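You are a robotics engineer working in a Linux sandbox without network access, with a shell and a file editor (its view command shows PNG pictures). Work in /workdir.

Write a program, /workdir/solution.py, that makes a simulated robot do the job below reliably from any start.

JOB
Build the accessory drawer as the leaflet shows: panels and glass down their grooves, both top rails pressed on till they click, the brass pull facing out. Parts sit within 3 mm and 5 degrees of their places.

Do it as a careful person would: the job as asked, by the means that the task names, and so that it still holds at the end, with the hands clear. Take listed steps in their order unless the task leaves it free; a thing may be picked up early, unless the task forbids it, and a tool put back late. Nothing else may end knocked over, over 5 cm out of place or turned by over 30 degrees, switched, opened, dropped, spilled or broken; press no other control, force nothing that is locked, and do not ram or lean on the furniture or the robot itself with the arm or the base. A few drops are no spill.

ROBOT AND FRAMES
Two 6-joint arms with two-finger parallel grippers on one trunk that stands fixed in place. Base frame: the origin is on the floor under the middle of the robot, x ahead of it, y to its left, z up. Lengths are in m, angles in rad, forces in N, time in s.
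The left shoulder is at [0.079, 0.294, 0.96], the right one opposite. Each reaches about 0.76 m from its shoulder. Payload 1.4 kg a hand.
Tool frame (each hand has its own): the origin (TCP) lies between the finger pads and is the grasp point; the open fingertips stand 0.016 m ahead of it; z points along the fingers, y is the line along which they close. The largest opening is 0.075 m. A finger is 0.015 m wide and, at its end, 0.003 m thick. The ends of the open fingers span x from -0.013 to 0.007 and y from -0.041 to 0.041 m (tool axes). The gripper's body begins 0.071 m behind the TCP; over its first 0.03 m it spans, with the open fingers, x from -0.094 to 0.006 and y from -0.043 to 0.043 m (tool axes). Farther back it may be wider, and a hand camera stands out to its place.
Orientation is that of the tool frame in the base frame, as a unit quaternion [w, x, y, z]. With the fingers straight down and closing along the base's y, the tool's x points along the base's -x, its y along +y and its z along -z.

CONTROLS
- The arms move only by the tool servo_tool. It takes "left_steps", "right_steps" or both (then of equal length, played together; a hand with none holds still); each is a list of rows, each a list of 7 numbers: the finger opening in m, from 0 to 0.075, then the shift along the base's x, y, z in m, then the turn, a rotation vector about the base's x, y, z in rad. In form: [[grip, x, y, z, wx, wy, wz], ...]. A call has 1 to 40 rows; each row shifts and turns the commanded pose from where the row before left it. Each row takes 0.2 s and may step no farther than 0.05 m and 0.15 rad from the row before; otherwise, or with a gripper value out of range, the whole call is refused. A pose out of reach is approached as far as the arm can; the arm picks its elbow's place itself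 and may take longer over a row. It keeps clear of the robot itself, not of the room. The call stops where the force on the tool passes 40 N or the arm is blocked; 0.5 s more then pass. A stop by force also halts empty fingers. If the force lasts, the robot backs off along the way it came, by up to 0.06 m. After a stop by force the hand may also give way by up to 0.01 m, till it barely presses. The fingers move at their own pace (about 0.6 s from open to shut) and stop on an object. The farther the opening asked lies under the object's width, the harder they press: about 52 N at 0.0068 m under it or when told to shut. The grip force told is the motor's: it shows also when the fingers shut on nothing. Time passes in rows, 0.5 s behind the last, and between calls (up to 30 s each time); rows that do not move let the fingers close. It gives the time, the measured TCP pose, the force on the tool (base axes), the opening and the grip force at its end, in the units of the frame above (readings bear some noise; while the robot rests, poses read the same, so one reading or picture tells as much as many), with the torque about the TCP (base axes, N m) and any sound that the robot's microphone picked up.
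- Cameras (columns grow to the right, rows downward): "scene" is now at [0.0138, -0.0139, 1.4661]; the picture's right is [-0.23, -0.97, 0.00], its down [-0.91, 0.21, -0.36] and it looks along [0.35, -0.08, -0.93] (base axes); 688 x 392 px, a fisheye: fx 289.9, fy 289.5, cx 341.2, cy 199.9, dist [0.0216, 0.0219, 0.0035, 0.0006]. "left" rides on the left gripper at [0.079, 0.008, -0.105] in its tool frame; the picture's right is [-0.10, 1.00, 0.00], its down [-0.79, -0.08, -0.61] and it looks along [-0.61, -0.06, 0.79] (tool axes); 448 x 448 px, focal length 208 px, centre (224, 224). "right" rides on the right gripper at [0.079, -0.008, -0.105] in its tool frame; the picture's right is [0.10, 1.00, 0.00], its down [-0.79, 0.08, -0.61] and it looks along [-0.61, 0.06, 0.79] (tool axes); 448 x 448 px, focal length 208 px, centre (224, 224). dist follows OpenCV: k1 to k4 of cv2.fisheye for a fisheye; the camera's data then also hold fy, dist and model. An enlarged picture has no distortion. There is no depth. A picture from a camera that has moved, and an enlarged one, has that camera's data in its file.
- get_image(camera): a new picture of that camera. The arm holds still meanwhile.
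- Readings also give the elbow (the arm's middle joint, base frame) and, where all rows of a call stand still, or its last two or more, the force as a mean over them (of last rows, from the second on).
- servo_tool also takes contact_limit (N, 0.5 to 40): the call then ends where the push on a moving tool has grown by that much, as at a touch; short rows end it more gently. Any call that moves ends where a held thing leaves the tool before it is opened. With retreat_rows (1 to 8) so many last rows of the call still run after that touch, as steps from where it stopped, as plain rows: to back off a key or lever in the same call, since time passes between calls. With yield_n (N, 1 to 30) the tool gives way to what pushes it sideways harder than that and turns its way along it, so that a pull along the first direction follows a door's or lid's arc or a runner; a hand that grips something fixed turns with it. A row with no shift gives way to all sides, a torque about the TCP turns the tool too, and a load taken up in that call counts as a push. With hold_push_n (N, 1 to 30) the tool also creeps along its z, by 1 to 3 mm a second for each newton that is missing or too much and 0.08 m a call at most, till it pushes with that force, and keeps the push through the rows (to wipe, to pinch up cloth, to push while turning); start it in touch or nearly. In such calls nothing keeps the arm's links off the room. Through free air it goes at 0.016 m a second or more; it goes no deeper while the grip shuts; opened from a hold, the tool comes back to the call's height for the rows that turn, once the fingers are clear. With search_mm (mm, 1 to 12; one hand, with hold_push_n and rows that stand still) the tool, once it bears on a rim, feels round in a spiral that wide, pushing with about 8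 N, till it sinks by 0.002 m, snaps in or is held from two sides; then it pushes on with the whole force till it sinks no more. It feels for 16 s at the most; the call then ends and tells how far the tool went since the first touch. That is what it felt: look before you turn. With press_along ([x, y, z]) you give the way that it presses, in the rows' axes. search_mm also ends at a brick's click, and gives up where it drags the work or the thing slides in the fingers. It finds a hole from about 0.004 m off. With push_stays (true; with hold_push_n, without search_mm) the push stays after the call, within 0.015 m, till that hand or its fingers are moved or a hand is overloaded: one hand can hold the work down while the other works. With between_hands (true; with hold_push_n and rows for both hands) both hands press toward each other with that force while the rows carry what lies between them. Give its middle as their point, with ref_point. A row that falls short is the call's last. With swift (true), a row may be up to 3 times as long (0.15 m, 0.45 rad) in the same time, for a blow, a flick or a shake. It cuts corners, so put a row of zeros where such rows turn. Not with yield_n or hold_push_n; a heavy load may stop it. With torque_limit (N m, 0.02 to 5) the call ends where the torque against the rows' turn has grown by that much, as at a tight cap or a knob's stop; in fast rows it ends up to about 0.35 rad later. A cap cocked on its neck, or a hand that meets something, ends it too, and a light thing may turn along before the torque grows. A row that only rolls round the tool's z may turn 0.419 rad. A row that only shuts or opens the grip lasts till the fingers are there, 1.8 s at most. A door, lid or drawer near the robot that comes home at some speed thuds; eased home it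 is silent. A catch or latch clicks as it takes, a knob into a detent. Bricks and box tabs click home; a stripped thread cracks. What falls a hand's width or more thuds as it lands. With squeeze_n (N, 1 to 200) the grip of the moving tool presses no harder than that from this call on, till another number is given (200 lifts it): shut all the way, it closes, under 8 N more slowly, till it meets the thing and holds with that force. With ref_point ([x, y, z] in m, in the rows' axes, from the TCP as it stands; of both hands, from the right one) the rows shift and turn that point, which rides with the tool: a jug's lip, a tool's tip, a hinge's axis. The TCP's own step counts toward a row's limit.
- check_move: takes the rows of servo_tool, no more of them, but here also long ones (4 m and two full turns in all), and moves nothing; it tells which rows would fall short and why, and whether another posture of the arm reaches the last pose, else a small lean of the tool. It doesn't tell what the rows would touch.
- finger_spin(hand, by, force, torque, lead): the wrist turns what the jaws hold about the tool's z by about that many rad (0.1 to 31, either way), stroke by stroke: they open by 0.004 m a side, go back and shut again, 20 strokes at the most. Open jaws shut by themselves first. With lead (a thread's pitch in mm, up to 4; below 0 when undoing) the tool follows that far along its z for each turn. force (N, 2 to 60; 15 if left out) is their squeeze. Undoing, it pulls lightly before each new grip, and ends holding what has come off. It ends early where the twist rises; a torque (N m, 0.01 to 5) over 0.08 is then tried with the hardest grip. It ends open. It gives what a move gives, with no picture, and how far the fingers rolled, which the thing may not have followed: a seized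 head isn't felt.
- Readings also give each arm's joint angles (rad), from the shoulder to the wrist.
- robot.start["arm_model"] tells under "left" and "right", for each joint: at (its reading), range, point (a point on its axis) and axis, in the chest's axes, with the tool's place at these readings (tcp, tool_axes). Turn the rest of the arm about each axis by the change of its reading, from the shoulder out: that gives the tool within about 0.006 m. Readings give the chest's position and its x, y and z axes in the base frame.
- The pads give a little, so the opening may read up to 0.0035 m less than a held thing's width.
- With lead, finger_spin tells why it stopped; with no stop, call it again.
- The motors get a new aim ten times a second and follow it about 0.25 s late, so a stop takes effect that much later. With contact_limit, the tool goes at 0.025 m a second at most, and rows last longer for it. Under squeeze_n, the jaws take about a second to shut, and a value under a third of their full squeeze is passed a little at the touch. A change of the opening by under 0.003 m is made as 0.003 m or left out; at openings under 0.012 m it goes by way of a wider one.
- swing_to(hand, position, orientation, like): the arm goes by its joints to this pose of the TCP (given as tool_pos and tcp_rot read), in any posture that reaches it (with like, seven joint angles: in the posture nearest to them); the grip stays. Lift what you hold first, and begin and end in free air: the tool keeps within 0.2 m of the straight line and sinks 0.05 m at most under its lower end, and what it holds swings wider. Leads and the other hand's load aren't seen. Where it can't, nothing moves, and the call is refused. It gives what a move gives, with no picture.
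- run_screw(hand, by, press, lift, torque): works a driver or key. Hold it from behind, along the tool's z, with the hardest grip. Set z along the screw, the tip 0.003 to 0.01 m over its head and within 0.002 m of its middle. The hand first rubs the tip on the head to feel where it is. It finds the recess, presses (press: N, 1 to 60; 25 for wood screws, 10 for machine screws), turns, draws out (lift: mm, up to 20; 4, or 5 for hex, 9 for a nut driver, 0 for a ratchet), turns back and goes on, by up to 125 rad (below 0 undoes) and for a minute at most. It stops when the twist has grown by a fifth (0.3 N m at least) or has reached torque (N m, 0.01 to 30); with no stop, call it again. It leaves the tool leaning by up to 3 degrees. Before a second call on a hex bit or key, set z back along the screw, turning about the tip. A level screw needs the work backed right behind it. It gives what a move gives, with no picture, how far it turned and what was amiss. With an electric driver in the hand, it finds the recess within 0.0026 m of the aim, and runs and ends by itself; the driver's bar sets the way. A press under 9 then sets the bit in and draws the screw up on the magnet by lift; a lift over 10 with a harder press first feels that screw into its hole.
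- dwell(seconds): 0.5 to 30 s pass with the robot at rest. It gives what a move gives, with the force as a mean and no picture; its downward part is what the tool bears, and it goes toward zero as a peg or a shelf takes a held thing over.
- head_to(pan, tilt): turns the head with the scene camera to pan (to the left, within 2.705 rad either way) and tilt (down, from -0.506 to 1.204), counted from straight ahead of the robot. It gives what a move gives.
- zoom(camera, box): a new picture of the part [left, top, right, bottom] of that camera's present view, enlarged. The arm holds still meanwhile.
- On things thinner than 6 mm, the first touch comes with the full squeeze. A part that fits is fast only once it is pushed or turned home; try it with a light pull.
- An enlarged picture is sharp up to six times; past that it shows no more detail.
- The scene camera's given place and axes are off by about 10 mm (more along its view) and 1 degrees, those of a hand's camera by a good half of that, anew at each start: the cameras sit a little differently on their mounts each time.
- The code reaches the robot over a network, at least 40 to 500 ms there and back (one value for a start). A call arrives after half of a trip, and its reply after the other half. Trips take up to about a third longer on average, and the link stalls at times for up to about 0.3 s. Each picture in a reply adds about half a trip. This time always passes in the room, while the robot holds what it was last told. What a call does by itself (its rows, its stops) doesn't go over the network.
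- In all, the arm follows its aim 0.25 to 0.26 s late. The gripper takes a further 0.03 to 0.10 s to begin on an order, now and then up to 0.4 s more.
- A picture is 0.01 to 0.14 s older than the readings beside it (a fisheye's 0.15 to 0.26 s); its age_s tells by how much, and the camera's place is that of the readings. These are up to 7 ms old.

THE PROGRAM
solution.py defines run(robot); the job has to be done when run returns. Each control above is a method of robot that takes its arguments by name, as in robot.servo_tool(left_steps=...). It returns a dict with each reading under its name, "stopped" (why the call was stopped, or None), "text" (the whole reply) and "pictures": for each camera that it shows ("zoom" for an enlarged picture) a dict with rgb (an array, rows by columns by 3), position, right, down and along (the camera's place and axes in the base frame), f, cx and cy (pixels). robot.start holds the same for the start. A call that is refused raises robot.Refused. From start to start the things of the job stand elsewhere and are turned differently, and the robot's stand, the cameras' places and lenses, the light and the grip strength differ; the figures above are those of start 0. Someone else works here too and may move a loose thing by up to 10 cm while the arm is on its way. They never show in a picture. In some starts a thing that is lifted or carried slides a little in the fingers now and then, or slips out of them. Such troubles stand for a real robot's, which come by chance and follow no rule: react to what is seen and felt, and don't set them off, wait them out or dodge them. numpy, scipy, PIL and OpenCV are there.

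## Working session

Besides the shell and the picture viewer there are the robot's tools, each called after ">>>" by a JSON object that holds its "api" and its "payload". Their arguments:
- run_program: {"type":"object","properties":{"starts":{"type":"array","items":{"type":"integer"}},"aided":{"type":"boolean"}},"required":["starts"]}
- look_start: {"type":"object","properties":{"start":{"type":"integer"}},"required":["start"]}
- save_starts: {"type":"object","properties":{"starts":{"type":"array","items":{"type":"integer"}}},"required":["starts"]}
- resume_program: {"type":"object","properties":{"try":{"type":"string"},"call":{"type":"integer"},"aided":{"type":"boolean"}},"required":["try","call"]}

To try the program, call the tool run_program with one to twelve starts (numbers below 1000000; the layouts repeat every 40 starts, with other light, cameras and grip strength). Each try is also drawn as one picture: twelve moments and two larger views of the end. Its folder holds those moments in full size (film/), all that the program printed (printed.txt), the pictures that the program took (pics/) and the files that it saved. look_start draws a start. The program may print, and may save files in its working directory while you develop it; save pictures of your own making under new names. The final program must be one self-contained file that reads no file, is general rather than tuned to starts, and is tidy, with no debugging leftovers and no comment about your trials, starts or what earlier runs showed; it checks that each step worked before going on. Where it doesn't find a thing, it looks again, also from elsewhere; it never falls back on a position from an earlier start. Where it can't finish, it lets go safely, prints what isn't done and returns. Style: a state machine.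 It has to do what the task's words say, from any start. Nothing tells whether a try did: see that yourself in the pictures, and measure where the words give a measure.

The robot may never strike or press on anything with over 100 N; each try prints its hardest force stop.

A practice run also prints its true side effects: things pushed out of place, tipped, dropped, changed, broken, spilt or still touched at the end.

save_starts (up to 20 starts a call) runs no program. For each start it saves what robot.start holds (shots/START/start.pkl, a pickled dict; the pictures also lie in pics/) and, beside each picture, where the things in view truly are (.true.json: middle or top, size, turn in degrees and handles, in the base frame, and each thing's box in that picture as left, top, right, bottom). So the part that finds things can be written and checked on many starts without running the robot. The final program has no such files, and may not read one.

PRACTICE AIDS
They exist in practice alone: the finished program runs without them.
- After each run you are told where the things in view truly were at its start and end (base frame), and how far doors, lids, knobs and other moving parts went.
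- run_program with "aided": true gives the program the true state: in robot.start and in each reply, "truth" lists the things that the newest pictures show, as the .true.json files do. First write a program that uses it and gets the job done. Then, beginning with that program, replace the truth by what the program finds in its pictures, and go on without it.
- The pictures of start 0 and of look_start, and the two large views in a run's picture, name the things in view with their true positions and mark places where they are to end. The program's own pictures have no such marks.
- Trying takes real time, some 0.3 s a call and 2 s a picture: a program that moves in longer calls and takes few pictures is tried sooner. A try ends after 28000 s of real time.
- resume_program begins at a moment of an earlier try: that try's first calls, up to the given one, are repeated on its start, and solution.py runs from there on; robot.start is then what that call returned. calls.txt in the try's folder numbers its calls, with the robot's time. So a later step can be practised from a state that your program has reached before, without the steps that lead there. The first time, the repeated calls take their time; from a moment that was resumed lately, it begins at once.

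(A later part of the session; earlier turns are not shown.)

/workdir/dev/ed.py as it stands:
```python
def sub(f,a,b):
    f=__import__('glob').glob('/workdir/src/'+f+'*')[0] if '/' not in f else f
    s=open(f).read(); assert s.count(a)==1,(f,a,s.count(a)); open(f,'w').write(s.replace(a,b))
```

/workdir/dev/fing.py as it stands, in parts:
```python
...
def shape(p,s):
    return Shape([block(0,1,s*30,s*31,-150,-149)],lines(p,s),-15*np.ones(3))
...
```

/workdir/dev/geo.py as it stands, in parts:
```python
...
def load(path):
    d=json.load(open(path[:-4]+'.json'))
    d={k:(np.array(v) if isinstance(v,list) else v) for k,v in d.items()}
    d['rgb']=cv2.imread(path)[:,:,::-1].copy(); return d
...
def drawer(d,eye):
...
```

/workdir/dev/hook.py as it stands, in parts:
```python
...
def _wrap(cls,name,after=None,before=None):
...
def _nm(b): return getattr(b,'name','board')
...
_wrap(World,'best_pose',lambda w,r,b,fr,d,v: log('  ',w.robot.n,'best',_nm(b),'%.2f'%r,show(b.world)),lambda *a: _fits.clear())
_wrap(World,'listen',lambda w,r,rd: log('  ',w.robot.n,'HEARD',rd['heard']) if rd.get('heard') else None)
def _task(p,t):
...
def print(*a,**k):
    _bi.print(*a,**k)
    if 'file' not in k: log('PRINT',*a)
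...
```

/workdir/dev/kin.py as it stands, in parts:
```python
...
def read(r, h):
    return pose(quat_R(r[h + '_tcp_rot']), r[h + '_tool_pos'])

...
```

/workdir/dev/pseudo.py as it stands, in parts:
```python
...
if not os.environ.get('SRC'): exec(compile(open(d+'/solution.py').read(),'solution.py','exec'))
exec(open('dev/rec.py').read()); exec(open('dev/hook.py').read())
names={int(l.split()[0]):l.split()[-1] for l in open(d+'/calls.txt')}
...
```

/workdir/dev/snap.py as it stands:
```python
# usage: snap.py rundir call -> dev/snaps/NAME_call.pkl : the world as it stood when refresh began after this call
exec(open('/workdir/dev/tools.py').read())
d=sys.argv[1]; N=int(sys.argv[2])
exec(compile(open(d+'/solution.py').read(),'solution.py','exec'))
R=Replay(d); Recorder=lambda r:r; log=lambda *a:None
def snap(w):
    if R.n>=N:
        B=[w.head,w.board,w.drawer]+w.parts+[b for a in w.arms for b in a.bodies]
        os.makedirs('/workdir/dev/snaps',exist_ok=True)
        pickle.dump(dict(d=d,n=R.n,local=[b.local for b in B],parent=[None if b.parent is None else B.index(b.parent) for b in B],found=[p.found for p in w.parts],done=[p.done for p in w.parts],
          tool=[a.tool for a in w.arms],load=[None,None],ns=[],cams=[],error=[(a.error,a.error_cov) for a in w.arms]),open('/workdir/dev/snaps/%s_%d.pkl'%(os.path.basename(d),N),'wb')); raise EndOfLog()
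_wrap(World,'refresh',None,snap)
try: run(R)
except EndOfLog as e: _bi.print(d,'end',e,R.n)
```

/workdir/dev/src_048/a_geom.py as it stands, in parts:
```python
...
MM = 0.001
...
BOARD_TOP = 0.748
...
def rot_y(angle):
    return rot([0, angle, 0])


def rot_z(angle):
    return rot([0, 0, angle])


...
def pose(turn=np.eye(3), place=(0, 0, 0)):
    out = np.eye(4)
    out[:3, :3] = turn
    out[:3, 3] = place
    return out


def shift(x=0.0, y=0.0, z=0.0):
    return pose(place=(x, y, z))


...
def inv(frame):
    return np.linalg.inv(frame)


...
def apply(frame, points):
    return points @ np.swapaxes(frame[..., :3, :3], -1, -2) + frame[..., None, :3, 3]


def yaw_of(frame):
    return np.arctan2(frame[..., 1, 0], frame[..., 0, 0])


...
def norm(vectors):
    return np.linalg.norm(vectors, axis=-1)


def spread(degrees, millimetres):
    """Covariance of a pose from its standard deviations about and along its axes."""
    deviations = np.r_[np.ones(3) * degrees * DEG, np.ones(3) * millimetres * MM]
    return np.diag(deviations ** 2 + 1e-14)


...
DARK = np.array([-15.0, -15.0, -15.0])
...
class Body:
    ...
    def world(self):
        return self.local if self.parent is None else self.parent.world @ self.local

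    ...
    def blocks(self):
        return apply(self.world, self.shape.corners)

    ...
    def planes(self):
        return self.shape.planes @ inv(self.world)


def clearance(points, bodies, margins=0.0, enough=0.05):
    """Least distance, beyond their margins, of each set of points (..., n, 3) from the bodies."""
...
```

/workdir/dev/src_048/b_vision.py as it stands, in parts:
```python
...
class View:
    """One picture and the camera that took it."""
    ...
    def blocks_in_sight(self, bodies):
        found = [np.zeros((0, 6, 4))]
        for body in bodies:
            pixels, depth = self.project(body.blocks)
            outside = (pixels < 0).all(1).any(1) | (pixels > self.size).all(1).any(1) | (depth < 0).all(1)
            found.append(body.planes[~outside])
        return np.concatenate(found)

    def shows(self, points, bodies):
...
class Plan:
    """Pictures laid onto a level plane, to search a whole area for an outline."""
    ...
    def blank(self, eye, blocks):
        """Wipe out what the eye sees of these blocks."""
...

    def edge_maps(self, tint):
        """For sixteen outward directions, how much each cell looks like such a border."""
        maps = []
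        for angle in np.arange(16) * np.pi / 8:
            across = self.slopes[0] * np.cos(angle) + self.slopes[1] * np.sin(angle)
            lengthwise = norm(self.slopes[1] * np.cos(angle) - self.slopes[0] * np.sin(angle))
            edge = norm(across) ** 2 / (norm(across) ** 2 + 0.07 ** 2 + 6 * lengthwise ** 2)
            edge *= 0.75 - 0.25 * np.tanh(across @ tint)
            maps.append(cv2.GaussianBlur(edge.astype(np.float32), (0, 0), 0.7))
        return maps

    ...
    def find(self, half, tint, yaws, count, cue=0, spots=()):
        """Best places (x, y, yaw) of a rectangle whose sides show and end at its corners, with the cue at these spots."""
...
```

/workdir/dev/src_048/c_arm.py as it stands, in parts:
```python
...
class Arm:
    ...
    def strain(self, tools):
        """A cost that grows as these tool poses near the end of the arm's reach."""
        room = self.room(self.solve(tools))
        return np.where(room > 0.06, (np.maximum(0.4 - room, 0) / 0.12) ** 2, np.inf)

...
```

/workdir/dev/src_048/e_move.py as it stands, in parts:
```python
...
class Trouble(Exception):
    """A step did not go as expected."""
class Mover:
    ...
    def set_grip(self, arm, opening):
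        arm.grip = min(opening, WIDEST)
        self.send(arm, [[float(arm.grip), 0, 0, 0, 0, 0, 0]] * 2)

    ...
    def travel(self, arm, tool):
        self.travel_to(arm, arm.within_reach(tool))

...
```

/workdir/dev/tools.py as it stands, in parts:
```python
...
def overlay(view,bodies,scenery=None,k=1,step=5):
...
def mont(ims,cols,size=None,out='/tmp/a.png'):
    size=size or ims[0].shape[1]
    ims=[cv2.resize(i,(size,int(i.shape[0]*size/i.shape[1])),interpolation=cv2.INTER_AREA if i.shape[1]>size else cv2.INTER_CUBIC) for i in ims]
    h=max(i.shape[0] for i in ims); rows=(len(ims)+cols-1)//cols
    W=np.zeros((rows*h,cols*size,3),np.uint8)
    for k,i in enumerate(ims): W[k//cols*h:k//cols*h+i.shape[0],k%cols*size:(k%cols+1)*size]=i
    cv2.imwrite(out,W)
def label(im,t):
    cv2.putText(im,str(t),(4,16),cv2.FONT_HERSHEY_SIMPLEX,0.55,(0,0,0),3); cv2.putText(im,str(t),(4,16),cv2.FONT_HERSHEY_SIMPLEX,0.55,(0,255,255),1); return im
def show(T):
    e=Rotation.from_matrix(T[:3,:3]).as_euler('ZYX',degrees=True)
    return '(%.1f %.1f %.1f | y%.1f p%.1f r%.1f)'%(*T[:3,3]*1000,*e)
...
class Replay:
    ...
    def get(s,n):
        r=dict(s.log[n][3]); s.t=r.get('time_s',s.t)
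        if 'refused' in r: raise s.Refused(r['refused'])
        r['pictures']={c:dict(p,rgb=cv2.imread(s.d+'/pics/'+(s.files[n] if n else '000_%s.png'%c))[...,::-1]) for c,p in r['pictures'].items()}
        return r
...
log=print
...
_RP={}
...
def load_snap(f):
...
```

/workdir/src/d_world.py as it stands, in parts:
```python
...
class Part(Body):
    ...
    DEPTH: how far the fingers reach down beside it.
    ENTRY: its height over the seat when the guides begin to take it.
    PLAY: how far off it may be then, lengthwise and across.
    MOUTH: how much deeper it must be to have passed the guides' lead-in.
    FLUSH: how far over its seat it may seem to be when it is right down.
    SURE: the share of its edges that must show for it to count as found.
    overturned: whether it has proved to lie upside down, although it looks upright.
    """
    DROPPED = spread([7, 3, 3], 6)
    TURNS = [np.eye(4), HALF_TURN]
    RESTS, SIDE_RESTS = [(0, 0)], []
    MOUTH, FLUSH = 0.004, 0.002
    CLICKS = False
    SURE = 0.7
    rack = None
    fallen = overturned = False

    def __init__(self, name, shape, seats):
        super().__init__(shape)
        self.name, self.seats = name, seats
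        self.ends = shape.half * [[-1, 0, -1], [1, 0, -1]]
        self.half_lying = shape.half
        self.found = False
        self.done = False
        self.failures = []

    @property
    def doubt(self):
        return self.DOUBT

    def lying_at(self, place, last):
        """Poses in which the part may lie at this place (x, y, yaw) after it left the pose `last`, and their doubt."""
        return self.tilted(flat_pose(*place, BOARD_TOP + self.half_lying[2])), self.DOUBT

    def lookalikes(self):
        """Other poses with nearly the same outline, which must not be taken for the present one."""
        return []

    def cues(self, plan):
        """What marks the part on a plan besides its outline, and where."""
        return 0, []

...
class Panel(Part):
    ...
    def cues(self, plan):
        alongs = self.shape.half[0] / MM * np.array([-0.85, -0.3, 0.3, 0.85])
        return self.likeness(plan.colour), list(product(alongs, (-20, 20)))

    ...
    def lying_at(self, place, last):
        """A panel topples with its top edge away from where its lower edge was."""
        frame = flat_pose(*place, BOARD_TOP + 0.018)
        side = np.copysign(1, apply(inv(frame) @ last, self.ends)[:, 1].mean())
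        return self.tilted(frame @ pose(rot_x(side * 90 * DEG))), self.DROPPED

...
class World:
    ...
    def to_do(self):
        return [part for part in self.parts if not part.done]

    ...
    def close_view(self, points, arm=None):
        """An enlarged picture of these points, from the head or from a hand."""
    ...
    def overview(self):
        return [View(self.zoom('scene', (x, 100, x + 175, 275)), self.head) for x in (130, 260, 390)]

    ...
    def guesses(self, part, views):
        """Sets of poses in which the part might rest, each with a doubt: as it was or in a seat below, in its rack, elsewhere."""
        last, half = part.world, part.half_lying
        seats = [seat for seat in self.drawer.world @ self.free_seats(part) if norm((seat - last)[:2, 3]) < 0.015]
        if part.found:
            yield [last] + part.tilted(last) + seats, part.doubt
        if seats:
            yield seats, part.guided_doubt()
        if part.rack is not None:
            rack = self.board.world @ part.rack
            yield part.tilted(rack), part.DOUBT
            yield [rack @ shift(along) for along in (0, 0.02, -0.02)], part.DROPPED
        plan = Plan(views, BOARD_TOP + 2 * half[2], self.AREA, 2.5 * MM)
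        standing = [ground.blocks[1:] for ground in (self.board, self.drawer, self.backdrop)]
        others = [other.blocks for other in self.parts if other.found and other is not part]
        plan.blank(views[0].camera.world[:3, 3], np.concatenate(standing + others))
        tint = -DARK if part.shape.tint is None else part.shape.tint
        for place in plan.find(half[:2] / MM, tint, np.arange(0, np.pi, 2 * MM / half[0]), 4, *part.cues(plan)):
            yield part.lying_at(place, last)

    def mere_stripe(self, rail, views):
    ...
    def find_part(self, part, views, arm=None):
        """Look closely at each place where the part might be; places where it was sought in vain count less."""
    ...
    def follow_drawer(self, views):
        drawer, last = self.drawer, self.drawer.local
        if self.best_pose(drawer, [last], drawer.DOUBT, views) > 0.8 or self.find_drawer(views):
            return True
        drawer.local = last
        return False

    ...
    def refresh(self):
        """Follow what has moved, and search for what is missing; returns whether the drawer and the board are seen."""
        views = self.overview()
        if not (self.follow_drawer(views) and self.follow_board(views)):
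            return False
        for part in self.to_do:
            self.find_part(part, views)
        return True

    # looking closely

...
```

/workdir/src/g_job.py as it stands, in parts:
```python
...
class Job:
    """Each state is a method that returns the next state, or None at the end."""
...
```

View /tmp/a.png

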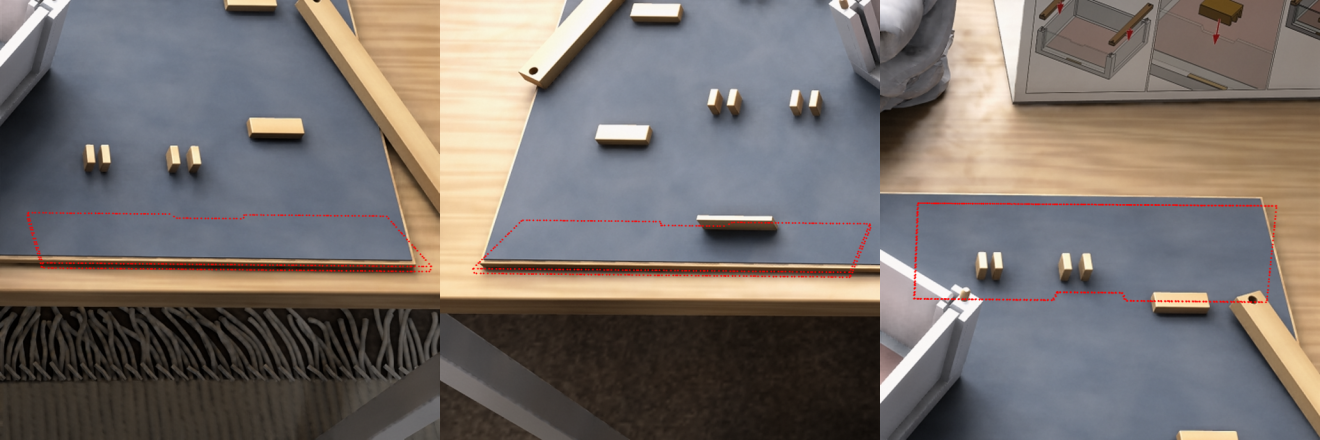

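```bash
cd /workdir && export OMP_NUM_THREADS=1; cp -r src dev/src_050; python3 dev/snap.py runs/049_start315 246 | tail -1; cat > /tmp/e.py <<'E'
exec(open('dev/ed.py').read())
sub('b_','''            outside = (pixels < 0).all(1).any(1) | (pixels > self.size).all(1).any(1) | (depth < 0).all(1)
            found.append(body.planes[~outside])
''','''            outside = (pixels < 0).all(1).any(1) | (pixels > self.size).all(1).any(1) | (depth < 0).all(1)
            ground = (body.blocks[..., 2] < BOARD_TOP + MM).all(1)
            found.append(body.planes[~outside & ~ground])
''')
sub('b_','''    def edge_maps(self, tint):
''','''    def blank_unchanged(self, earlier):
        """Wipe out what looks as it did on an earlier plan."""
        change = cv2.blur(np.log((self.colour + 20) / (earlier.colour + 20)), (3, 3))
        changed = norm(change - np.median(change, (0, 1))) > 0.15
        self.slopes[:, cv2.dilate(np.uint8(changed), np.ones((5, 5), np.uint8)) == 0] = 0

    def edge_maps(self, tint):
''')
sub('d_','''    DROPPED = spread([7, 3, 3], 6)
''','''    DROPPED, PROPPED = spread([7, 3, 3], 6), spread([10, 6, 6], [14, 7, 7])
''')
sub('d_','''        self.done = False
        self.failures = []

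    @property
    def doubt(self):
        return self.DOUBT
''','''        self.done = False
        self.failures = []
        self.undisturbed_views = None

    @property
    def doubt(self):
        return self.DOUBT
''')
sub('d_','''    def lookalikes(self):
        """Other poses with nearly the same outline, which must not be taken for the present one."""
''','''    def propped(self, frame, eye):
        """Poses with one end or both on the drawer's walls that look, from the eye, much like this level one."""
        ends = apply(frame, self.ends * [1, 0, 0])
        for heights in np.array([(95, 95), (15, 100), (100, 15), (10, 145), (145, 10)]) * MM + BOARD_TOP:
            one, other = ends + (eye - ends) * ((heights - ends[:, 2]) / (eye - ends)[:, 2])[:, None]
            x, y, z = other - one
            turn = rot_z(np.arctan2(y, x)) @ rot_y(-np.arctan2(z, np.hypot(x, y))) @ rot_z(-yaw_of(frame))
            yield pose(turn @ frame[:3, :3], (one + other) / 2)

    def lookalikes(self):
        """Other poses with nearly the same outline, which must not be taken for the present one."""
''')
sub('d_','''        last, half = part.world, part.half_lying
''','''        last, eye = part.world, views[0].camera.world[:3, 3]
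''')
sub('d_','''        plan = Plan(views, BOARD_TOP + 2 * half[2], self.AREA, 2.5 * MM)
        standing = [ground.blocks[1:] for ground in (self.board, self.drawer, self.backdrop)]
        others = [other.blocks for other in self.parts if other.found and other is not part]
        plan.blank(views[0].camera.world[:3, 3], np.concatenate(standing + others))
        tint = -DARK if part.shape.tint is None else part.shape.tint
        for place in plan.find(half[:2] / MM, tint, np.arange(0, np.pi, 2 * MM / half[0]), 4, *part.cues(plan)):
            yield part.lying_at(place, last)
''','''        for place in self.places(part, views):
            frames, doubt = part.lying_at(place, last)
            yield frames, doubt
            if part.failures and not isinstance(part, Pull) and clearance(apply(frames[0], part.shape.hull), [self.drawer]) < 0.03:
                yield list(part.propped(frames[0], eye)), part.PROPPED

    def places(self, part, views):
        """Where outlines like the part's show: after a mishap first among what has changed, then among all that is unknown."""
        half, tint = part.half_lying, -DARK if part.shape.tint is None else part.shape.tint

        def plan_of(views):
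            return Plan(views, BOARD_TOP + 2 * half[2], self.AREA, 2.5 * MM)

        def best_on(plan, count):
            return plan.find(half[:2] / MM, tint, np.arange(0, np.pi, 2 * MM / half[0]), count, *part.cues(plan))

        if part.failures and part.undisturbed_views and views[0].camera is self.head:
            plan = plan_of(views)
            plan.blank_unchanged(plan_of(part.undisturbed_views))
            yield from best_on(plan, 2)
        plan = plan_of(views)
        standing = [ground.blocks[1:] for ground in (self.board, self.drawer, self.backdrop)]
        others = [other.blocks for other in self.parts if other.found and other is not part]
        plan.blank(views[0].camera.world[:3, 3], np.concatenate(standing + others))
        yield from best_on(plan, 4)
''')
sub('d_','''        for part in self.to_do:
            self.find_part(part, views)
        return True
''','''        for part in self.to_do:
            if self.find_part(part, views) and not part.failures:
                part.undisturbed_views = views
        return True
''')
E
python3 /tmp/e.py; cat > dev/fallen2.py <<'E'
# finds the dropped part in snapshots, with the earlier overview
exec(open('/workdir/dev/tools.py').read())
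ims=[]
for f in sorted(glob.glob('/workdir/dev/snaps/*.pkl')):
    if not any(a in f for a in sys.argv[1:] if a!='v'): continue
    w=load_snap(f); views=w.overview(); w.follow_drawer(views); p=w.to_do[0]
    c=pickle.load(open(f,'rb')); R=_RP[c['d']]
    ns=[e[0] for e in R.log[1:] if e[1]=='zoom' and e[2]['box']==[130,100,305,275] and e[0]<c['n']]
    p.undisturbed_views=[View(R.get(ns[-1]+k)['pictures']['zoom'],w.head) for k in range(3)]
    class T: origin=shift(9)
    p.failures=[T]
    rp=w.resting_pose; out=[]
    def g(*a):
        r=rp(*a); out.append('%.2f'%r+(show(p.world)+'\n' if 'v' in sys.argv else '')); return r
    w.resting_pose=g; t=time.time(); w.find_part(p,views); print(os.path.basename(f),p.name,p.found,show(p.world),' '.join(out),'%.0fs'%(time.time()-t))
    tr=[t for e in R.log[c['n']:c['n']+4] for t in e[3].get('truth',[]) or [] if t['name'] in p.name]
    print('    true',{(tuple(t['centre']),t.get('yaw'),t.get('tilt'),tuple(t.get('foot_top_z',()))) for t in tr})
    v=w.close_view(p.box); ims.append(label(overlay(v,[p],w.things,step=12),os.path.basename(f)))
mont(ims,min(len(ims),4),600 if len(ims)<3 else 320)
E
python3 dev/fallen2.py start315 v
```

```text
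runs/049_start315 end  247
049_start315_246.pkl glass pane False (476.0 50.8 923.3 | y43.9 p-1.7 r-0.1) 0.09(484.4 47.0 913.8 | y44.1 p-0.0 r6.3)
 0.11(522.1 -183.3 783.6 | y-0.7 p0.0 r-0.8)
 0.11(518.5 -184.9 783.5 | y-0.6 p-0.3 r-3.4)
 0.40(494.9 48.3 773.2 | y-136.2 p-0.6 r103.6)
 0.53(467.2 40.6 807.3 | y-144.7 p-18.1 r90.2)
 0.22(468.2 26.6 767.3 | y41.9 p-0.8 r99.1)
 0.53(467.3 40.6 807.1 | y-144.7 p-18.1 r90.2)
 0.40(364.9 -262.1 768.4 | y89.2 p0.3 r-58.1)
 0.25(617.6 -261.8 774.1 | y90.1 p-0.8 r48.1)
 0.37(371.4 316.7 768.4 | y89.5 p-0.4 r-58.6)
 0.38(365.5 -203.8 769.3 | y89.8 p-0.9 r-58.8)
 0.27(343.0 -184.4 845.4 | y-89.9 p1.6 r-95.5)
 15s
    true {((0.461, 0.037, 0.807), 36.0, 90, (0.764, 0.85))}
```

View /tmp/a.png

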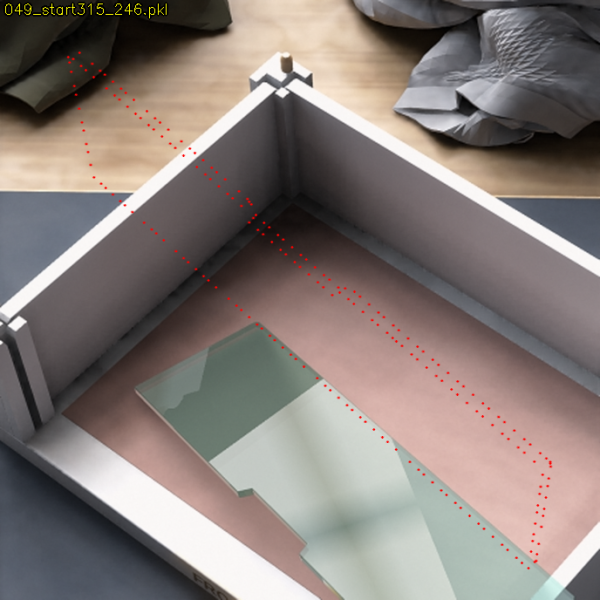

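```bash
cd /workdir && export OMP_NUM_THREADS=1; cat > dev/drop2.py <<'E'
# practice only: open the fingers on one part over the drawer; end when that part is in its place
_watch=Job.watch; _plan=Job.plan; _st={}
def watch(j):
    t=j.task; a=t.arm; p=t.thing; w=j.world
    rng=_st.setdefault('rng',np.random.default_rng(int(j.robot.start['pictures']['scene']['rgb'].sum())))
    k=_st.setdefault('k',rng.choice([1,2,2,3,3,3,4,4,5]))
    if p is w.parts[k] and t.base is w.drawer and 'did' not in _st:
        _st['did']=p
        for _ in range(200):
            c=apply(w.drawer.world,np.array([[rng.uniform(-.15,.15),rng.uniform(-.12,.1),0]]))[0]
            now=p.world; goal=pose(rot_z(rng.uniform(-.8,.8))@now[:3,:3],(c[0],c[1],now[2,3]+.01))
            tool=goal@inv(p.local)
            if a.strain(tool)<3: break
        j.mover.travel(a,tool)
        log('DROP',p.name,show(inv(w.drawer.world)@p.world))
        j.mover.set_grip(a,0.045); raise Trouble('TEST let go of '+p.name)
    return _watch(j)
def plan(j):
    if 'did' in _st and _st['did'].done: return None
    return _plan(j)
Job.watch=watch; Job.plan=plan
E
python3 - <<'E'
s=open('dev/hook.py').read()
if 'resting_pose' not in s:
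    s=s.replace("_wrap(World,'listen'","_wrap(World,'resting_pose',lambda w,r,b,*a: log('  ',w.robot.n,'rest',_nm(b),'%.2f'%r,show(b.world)) if b.failures else None)\n_wrap(World,'front_marks',lambda w,r,f: log('   marks %.1f'%r))\n_wrap(World,'listen'")
    open('dev/hook.py','w').write(s)
E
sh dev/mk dev/drop2.py; df -h /workdir | tail -1
```

```text
/dev/vda        252G  7.1G   75G   9% /
```

>>> {"api": "run_program", "payload": {"starts": [179,184,185,186,187,188,189,190,191,192,193,194], "aided": true}}

```text
start 179: the simulator could not run this start; take another

start 184: the simulator could not run this start; take another

start 185: the program ran to its end; ended at 856 s after 384 calls; force stops 0; side effects: none; picture: runs/050_start185/film.png
truly, at the start (base frame, m): drawer floor middle [0.565, 0.006, 0.796], turned -82.0 degrees; side panel middle [0.555, 0.226, 0.784], turned -90.0 degrees; side panel middle [0.555, 0.291, 0.784], turned -90.0 degrees; back panel middle [0.521, -0.268, 0.784], turned 0.0 degrees; glass pane middle [0.521, -0.203, 0.784], turned 0.0 degrees; brass pull middle [0.498, 0.428, 0.756], turned 4.0 degrees; top rail middle [0.526, 0.367, 0.762], turned -90.0 degrees; top rail middle [0.468, -0.366, 0.762], turned 55.0 degrees
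truly, at the end (base frame, m): drawer floor middle [0.473, 0.012, 0.796], turned -124.0 degrees; side panel middle [0.457, -0.007, 0.8], turned -119.0 degrees; side panel middle [0.555, 0.291, 0.784], turned -90.0 degrees; back panel middle [0.555, -0.043, 0.8], turned 56.0 degrees; glass pane middle [0.521, -0.203, 0.784], turned 0.0 degrees; brass pull middle [0.498, 0.428, 0.756], turned 4.0 degrees; top rail middle [0.526, 0.367, 0.762], turned -90.0 degrees; top rail middle [0.468, -0.366, 0.762], turned 55.0 degrees
watch: TEST let go of first side panel
descend: the first side panel has moved
descend: the first side panel has moved
straddle: the first side panel has moved
straddle: the first side panel has moved
straddle: the first side panel has moved
straddle: the first side panel has moved
grasp: the fingers did not shut squarely on the first side panel
Not done: first side panel, second side panel, glass pane, first top rail, second top rail, brass pull.

start 186: the program ran to its end; ended at 696 s after 402 calls; force stops 0; side effects: none; picture: runs/050_start186/film.png
truly, at the start (base frame, m): drawer floor middle [0.38, -0.172, 0.796], turned 160.0 degrees; side panel middle [0.408, 0.076, 0.784], turned -91.0 degrees; side panel middle [0.409, 0.141, 0.784], turned -91.0 degrees; back panel middle [0.366, -0.419, 0.784], turned -1.0 degrees; glass pane middle [0.367, -0.354, 0.784], turned -1.0 degrees; brass pull middle [0.238, 0.204, 0.756], turned -174.0 degrees; top rail middle [0.459, 0.275, 0.754], turned 89.0 degrees; top rail middle [0.315, -0.569, 0.754], turned -11.0 degrees; grey work board middle [0.372, -0.139, 0.752], turned -91.0 degrees; white lounge t-shirt middle [0.688, -0.233, 0.784], its own corners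 (two of the hem, then the upper outer ends) [[0.782, -0.225, 0.743], [0.678, -0.251, 0.742], [0.769, -0.104, 0.752], [0.757, -0.292, 0.741]], the middle of its top edge [0.578, -0.201, 0.745], 12% lying open
truly, at the end (base frame, m): drawer floor middle [0.38, -0.172, 0.796], turned 160.0 degrees; side panel middle [0.51, -0.22, 0.8], turned -20.0 degrees; side panel middle [0.249, -0.124, 0.8], turned 160.0 degrees; back panel middle [0.345, -0.264, 0.8], turned -20.0 degrees; glass pane middle [0.414, -0.079, 0.8], turned -20.0 degrees; brass pull middle [0.238, 0.204, 0.756], turned -174.0 degrees; top rail middle [0.249, -0.124, 0.842], turned -20.0 degrees; top rail middle [0.51, -0.22, 0.842], turned -20.0 degrees
watch: TEST let go of second top rail
Not done: brass pull.

start 187: the program ran to its end; ended at 856 s after 443 calls; force stops 0; side effects: none; picture: runs/050_start187/film.png
truly, at the start (base frame, m): drawer floor middle [0.518, -0.14, 0.796], turned -166.0 degrees; side panel middle [0.555, 0.125, 0.784], turned -90.0 degrees; side panel middle [0.555, 0.19, 0.784], turned -90.0 degrees; back panel middle [0.525, -0.37, 0.784], turned 0.0 degrees; glass pane middle [0.525, -0.305, 0.784], turned 0.0 degrees; brass pull middle [0.411, 0.125, 0.756], turned -118.0 degrees; top rail middle [0.617, 0.293, 0.76], turned 130.0 degrees; top rail middle [0.479, -0.475, 0.759], turned -88.0 degrees; grey work board middle [0.525, -0.09, 0.752], turned -90.0 degrees
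truly, at the end (base frame, m): drawer floor middle [0.475, -0.086, 0.796], turned -129.0 degrees; side panel middle [0.387, -0.194, 0.8], turned -129.0 degrees; side panel middle [0.563, 0.022, 0.8], turned -129.0 degrees; back panel middle [0.552, -0.148, 0.8], turned 51.0 degrees; glass pane middle [0.398, -0.022, 0.8], turned -129.0 degrees; brass pull middle [0.411, 0.125, 0.756], turned -118.0 degrees; top rail middle [0.618, 0.293, 0.76], turned 130.0 degrees; top rail middle [0.479, -0.475, 0.758], turned -89.0 degrees
watch: TEST let go of glass pane
lift: the left arm was stopped: stopped in row 6 (left hand): the held thing left the tool; the commanded pose is now the measured one
align: the glass pane or its place is not where it should be
Not done: first top rail, second top rail, brass pull.

start 188: the simulator could not run this start; take another

start 189: the simulator could not run this start; take another

start 190: the program ran to its end; ended at 589 s after 329 calls; force stops 0; side effects: none; picture: runs/050_start190/film.png
truly, at the start (base frame, m): drawer floor middle [0.37, -0.1, 0.796], turned -90.0 degrees; side panel middle [0.4, 0.115, 0.784], turned -90.0 degrees; side panel middle [0.4, 0.18, 0.784], turned -90.0 degrees; back panel middle [0.37, -0.38, 0.784], turned 0.0 degrees; glass pane middle [0.37, -0.315, 0.784], turned 0.0 degrees; brass pull middle [0.206, 0.23, 0.756], turned -101.0 degrees; top rail middle [0.421, 0.318, 0.754], turned 101.0 degrees; top rail middle [0.389, -0.463, 0.76], turned -69.0 degrees; grey work board middle [0.37, -0.1, 0.752], turned -90.0 degrees; white lounge t-shirt middle [0.688, -0.183, 0.784], its own corners (two of the hem, then the upper outer ends) [[0.782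, -0.175, 0.743], [0.678, -0.201, 0.742], [0.769, -0.054, 0.752], [0.757, -0.242, 0.741]], the middle of its top edge [0.578, -0.151, 0.745], 12% lying open; olive lounge shorts middle [0.699, 0.134, 0.77], its own corners (two of the hem, then the upper outer ends) [[0.748, 0.126, 0.741], [0.744, 0.237, 0.741], [0.628, 0.259, 0.744], [0.602, 0.118, 0.743]], the middle of its top edge [0.676, 0.216, 0.741], 19% lying open
truly, at the end (base frame, m): drawer floor middle [0.37, -0.1, 0.796], turned -90.0 degrees; side panel middle [0.371, -0.239, 0.8], turned -90.0 degrees; side panel middle [0.369, 0.04, 0.8], turned -90.0 degrees; back panel middle [0.469, -0.101, 0.8], turned 90.0 degrees; glass pane middle [0.271, -0.099, 0.8], turned -90.0 degrees; brass pull middle [0.206, 0.23, 0.756], turned -101.0 degrees; top rail middle [0.421, 0.318, 0.754], turned 101.0 degrees; top rail middle [0.389, -0.463, 0.76], turned -69.0 degrees
watch: TEST let go of glass pane
Not done: first top rail, second top rail, brass pull.

start 191: the program ran to its end; ended at 1556 s after 832 calls; force stops 0; side effects: none; picture: runs/050_start191/film.png
truly, at the start (base frame, m): drawer floor middle [0.537, -0.079, 0.796], turned -89.0 degrees; side panel middle [0.565, 0.136, 0.784], turned -89.0 degrees; side panel middle [0.564, 0.201, 0.784], turned -89.0 degrees; back panel middle [0.54, -0.359, 0.784], turned 1.0 degrees; glass pane middle [0.54, -0.294, 0.784], turned 1.0 degrees; brass pull middle [0.417, 0.17, 0.756], turned -93.0 degrees; top rail middle [0.528, 0.304, 0.759], turned 84.0 degrees; top rail middle [0.492, -0.503, 0.754], turned -74.0 degrees; grey work board middle [0.537, -0.079, 0.752], turned -89.0 degrees
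truly, at the end (base frame, m): drawer floor middle [0.489, -0.079, 0.796], turned -126.0 degrees; side panel middle [0.409, -0.193, 0.8], turned -126.0 degrees; side panel middle [0.569, 0.034, 0.8], turned -126.0 degrees; back panel middle [0.57, -0.136, 0.8], turned 54.0 degrees; glass pane middle [0.108, -0.21, 0.048], turned -156.0 degrees; brass pull middle [0.417, 0.17, 0.756], turned -93.0 degrees; top rail middle [0.528, 0.303, 0.759], turned 84.0 degrees; top rail middle [0.492, -0.503, 0.754], turned -74.0 degrees
watch: TEST let go of glass pane
search: the glass pane is not to be seen
search: the glass pane is not to be seen
search: the glass pane is not to be seen
search: the glass pane is not to be seen
search: the glass pane is not to be seen
search: the glass pane is not to be seen
search: the glass pane is not to be seen
Not done: glass pane, first top rail, second top rail, brass pull.

start 192: the program ran to its end; ended at 1524 s after 673 calls; force stops 1, the hardest at 40 N; side effects: gd glass on the floor; picture: runs/050_start192/film.png
truly, at the start (base frame, m): drawer floor middle [0.565, 0.099, 0.796], turned 180.0 degrees; side panel middle [0.554, 0.237, 0.784], turned -89.0 degrees; side panel middle [0.553, 0.302, 0.784], turned -89.0 degrees; back panel middle [0.532, -0.258, 0.784], turned 1.0 degrees; glass pane middle [0.531, -0.193, 0.784], turned 1.0 degrees; brass pull middle [0.354, 0.346, 0.756], turned -18.0 degrees; top rail middle [0.561, 0.424, 0.758], turned 60.0 degrees; top rail middle [0.497, -0.328, 0.762], turned 92.0 degrees; grey work board middle [0.527, 0.022, 0.752], turned -89.0 degrees
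truly, at the end (base frame, m): drawer floor middle [0.478, 0.031, 0.796], turned -123.0 degrees; side panel middle [0.402, -0.086, 0.8], turned -123.0 degrees; side panel middle [0.552, 0.148, 0.8], turned -123.0 degrees; back panel middle [0.561, -0.022, 0.8], turned 57.0 degrees; brass pull middle [0.355, 0.346, 0.756], turned -18.0 degrees; top rail middle [0.562, 0.427, 0.758], turned 61.0 degrees; top rail middle [0.507, -0.326, 0.762], turned 93.0 degrees
watch: TEST let go of glass pane
straddle: the right arm was stopped: stopped in row 4 (right hand): the force on the tool passed its limit at 40 N (the readings are from after the stop); the commanded pose is now the measured one
grasp: the fingers did not shut squarely on the glass pane
search: the glass pane is not to be seen
grasp: the fingers did not shut squarely on the glass pane
Not done: glass pane, first top rail, second top rail, brass pull.

start 193: the simulator could not run this start; take another

start 194: the program did not end by itself; ended at 221 s after 177 calls; force stops 0; side effects: gd side1 is still touched; picture: runs/050_start194/film.png
truly, at the start (base frame, m): drawer floor middle [0.422, -0.106, 0.796], turned -165.0 degrees; side panel middle [0.452, 0.07, 0.784], turned -89.0 degrees; side panel middle [0.451, 0.135, 0.784], turned -89.0 degrees; back panel middle [0.43, -0.426, 0.784], turned 1.0 degrees; glass pane middle [0.429, -0.361, 0.784], turned 1.0 degrees; brass pull middle [0.312, 0.142, 0.756], turned -178.0 degrees; top rail middle [0.495, 0.225, 0.761], turned 90.0 degrees; top rail middle [0.353, -0.514, 0.761], turned 76.0 degrees; grey work board middle [0.426, -0.146, 0.752], turned -89.0 degrees; white lounge t-shirt middle [0.738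, -0.233, 0.784], its own corners (two of the hem, then the upper outer ends) [[0.832, -0.225, 0.743], [0.728, -0.251, 0.742], [0.819, -0.104, 0.752], [0.807, -0.292, 0.741]], the middle of its top edge [0.628, -0.201, 0.745], 12% lying open
truly, at the end (base frame, m): drawer floor middle [0.422, -0.106, 0.796], turned -165.0 degrees; side panel middle [0.288, -0.143, 0.8], turned -165.0 degrees; side panel middle [0.554, -0.073, 0.886], turned -165.0 degrees; back panel middle [0.447, -0.202, 0.8], turned 15.0 degrees; glass pane middle [0.429, -0.361, 0.784], turned 1.0 degrees; brass pull middle [0.312, 0.142, 0.756], turned -178.0 degrees; top rail middle [0.495, 0.225, 0.761], turned 90.0 degrees; top rail middle [0.353, -0.514, 0.761], turned 76.0 degrees; grey work board middle [0.426, -0.146, 0.752], turned -89.0 degrees; olive lounge shorts middle [0.749, 0.084, 0.77], its own corners (two of the hem, then the upper outer ends) [[0.798, 0.076, 0.741], [0.794, 0.187, 0.741], [0.678, 0.209, 0.744], [0.652, 0.068, 0.743]], the middle of its top edge [0.726, 0.166, 0.741], 19% lying open; white lounge t-shirt middle [0.738, -0.233, 0.784], its own corners (two of the hem, then the upper outer ends) [[0.832, -0.225, 0.743], [0.728, -0.251, 0.742], [0.819, -0.104, 0.752], [0.807, -0.292, 0.741]], the middle of its top edge [0.628, -0.201, 0.745], 12% lying open; drawer leaflet middle [0.73, -0.553, 0.873], turned -90.0 degrees
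```

```bash
cd /workdir; ls runs | grep ^050; tail -3 runs/050_start194/dbg.txt | cut -c1-200; cat runs/050_start194/printed.txt; tail -2 runs/050_start194/calls.txt | cut -c1-200; dmesg 2>/dev/null | tail -5; free -m; ps aux --sort=-rss | head -5 | cut -c1-160; cat /sys/fs/cgroup/memory.events /sys/fs/cgroup/memory.peak 2>/dev/null; ls -la --time-style=full-iso runs/050_start*/dbg.txt runs/050_start*/solution.py | cut -c30-
```

```text
050_start179
050_start184
050_start185
050_start186
050_start187
050_start188
050_start189
050_start190
050_start191
050_start192
050_start193
050_start194
      OFF [-1.1  1.9 75.2 -1.1  1.4 75.9] roll -0.1 lead [ 2. -3.  4.] inhand [-0.1 -0.3 0.3|-0.2 3.5 -4.2]
   173 obs r[0.9 -1.4 -4.4|-5.0 14.4 5.0] M 92/81/72 T 68/96/86 d[0.0 0.2 0.2|-1.1 1.1 0.5]
      OFF [-0.2  1.8 77.5 -0.3  3.3 77.6] roll 0.3 lead [ 0. -2.  4.] inhand [-0.0 -0.1 0.5|-1.3 4.7 -3.8]
176 220.8 s zoom
177 221.0 s zoom
               total        used        free      shared  buff/cache   available
Mem:            3984         329        3689          13         181        3655
Swap:              0           0           0
USER       PID %CPU %MEM    VSZ   RSS TTY      STAT START   TIME COMMAND
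root         1  0.6  0.3  65884 13788 ?        S<Ll 14:28   2:14 /process_api --firecracker-init --addr 0.0.0.0:2024 --max-ws-buffer-size 32768 --block-local-co
agent    20175  0.0  0.1   7112  4240 ?        R    20:05   0:00 ps aux --sort=-rss
agent    20177  0.0  0.0   7696  3360 ?        S    20:05   0:00 cut -c1-160
99 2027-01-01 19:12:10.940735668 +0000 runs/050_start179/dbg.txt
41 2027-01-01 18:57:00.589523363 +0000 runs/050_start179/solution.py
44 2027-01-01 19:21:24.064762110 +0000 runs/050_start184/dbg.txt
41 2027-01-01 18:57:00.589943284 +0000 runs/050_start184/solution.py
11 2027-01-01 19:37:30.648808319 +0000 runs/050_start185/dbg.txt
41 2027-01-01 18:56:17.374465818 +0000 runs/050_start185/solution.py
16 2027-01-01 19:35:08.116801505 +0000 runs/050_start186/dbg.txt
41 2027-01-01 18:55:51.153663026 +0000 runs/050_start186/solution.py
57 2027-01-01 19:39:27.356813899 +0000 runs/050_start187/dbg.txt
41 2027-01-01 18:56:57.867539347 +0000 runs/050_start187/solution.py
49 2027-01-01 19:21:12.732761569 +0000 runs/050_start188/dbg.txt
41 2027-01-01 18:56:17.084160215 +0000 runs/050_start188/solution.py
33 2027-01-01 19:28:07.753354480 +0000 runs/050_start189/dbg.txt
41 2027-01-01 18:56:15.634628005 +0000 runs/050_start189/solution.py
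85 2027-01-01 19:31:42.476791674 +0000 runs/050_start190/dbg.txt
41 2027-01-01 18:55:51.036111220 +0000 runs/050_start190/solution.py
26 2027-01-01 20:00:47.180875082 +0000 runs/050_start191/dbg.txt
41 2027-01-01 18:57:00.741244019 +0000 runs/050_start191/solution.py
32 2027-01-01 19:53:43.248854816 +0000 runs/050_start192/dbg.txt
41 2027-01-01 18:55:50.990283062 +0000 runs/050_start192/solution.py
08 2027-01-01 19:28:09.136781475 +0000 runs/050_start193/dbg.txt
41 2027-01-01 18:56:17.345465244 +0000 runs/050_start193/solution.py
32 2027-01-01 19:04:30.364713649 +0000 runs/050_start194/dbg.txt
41 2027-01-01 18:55:50.990283062 +0000 runs/050_start194/solution.py
```

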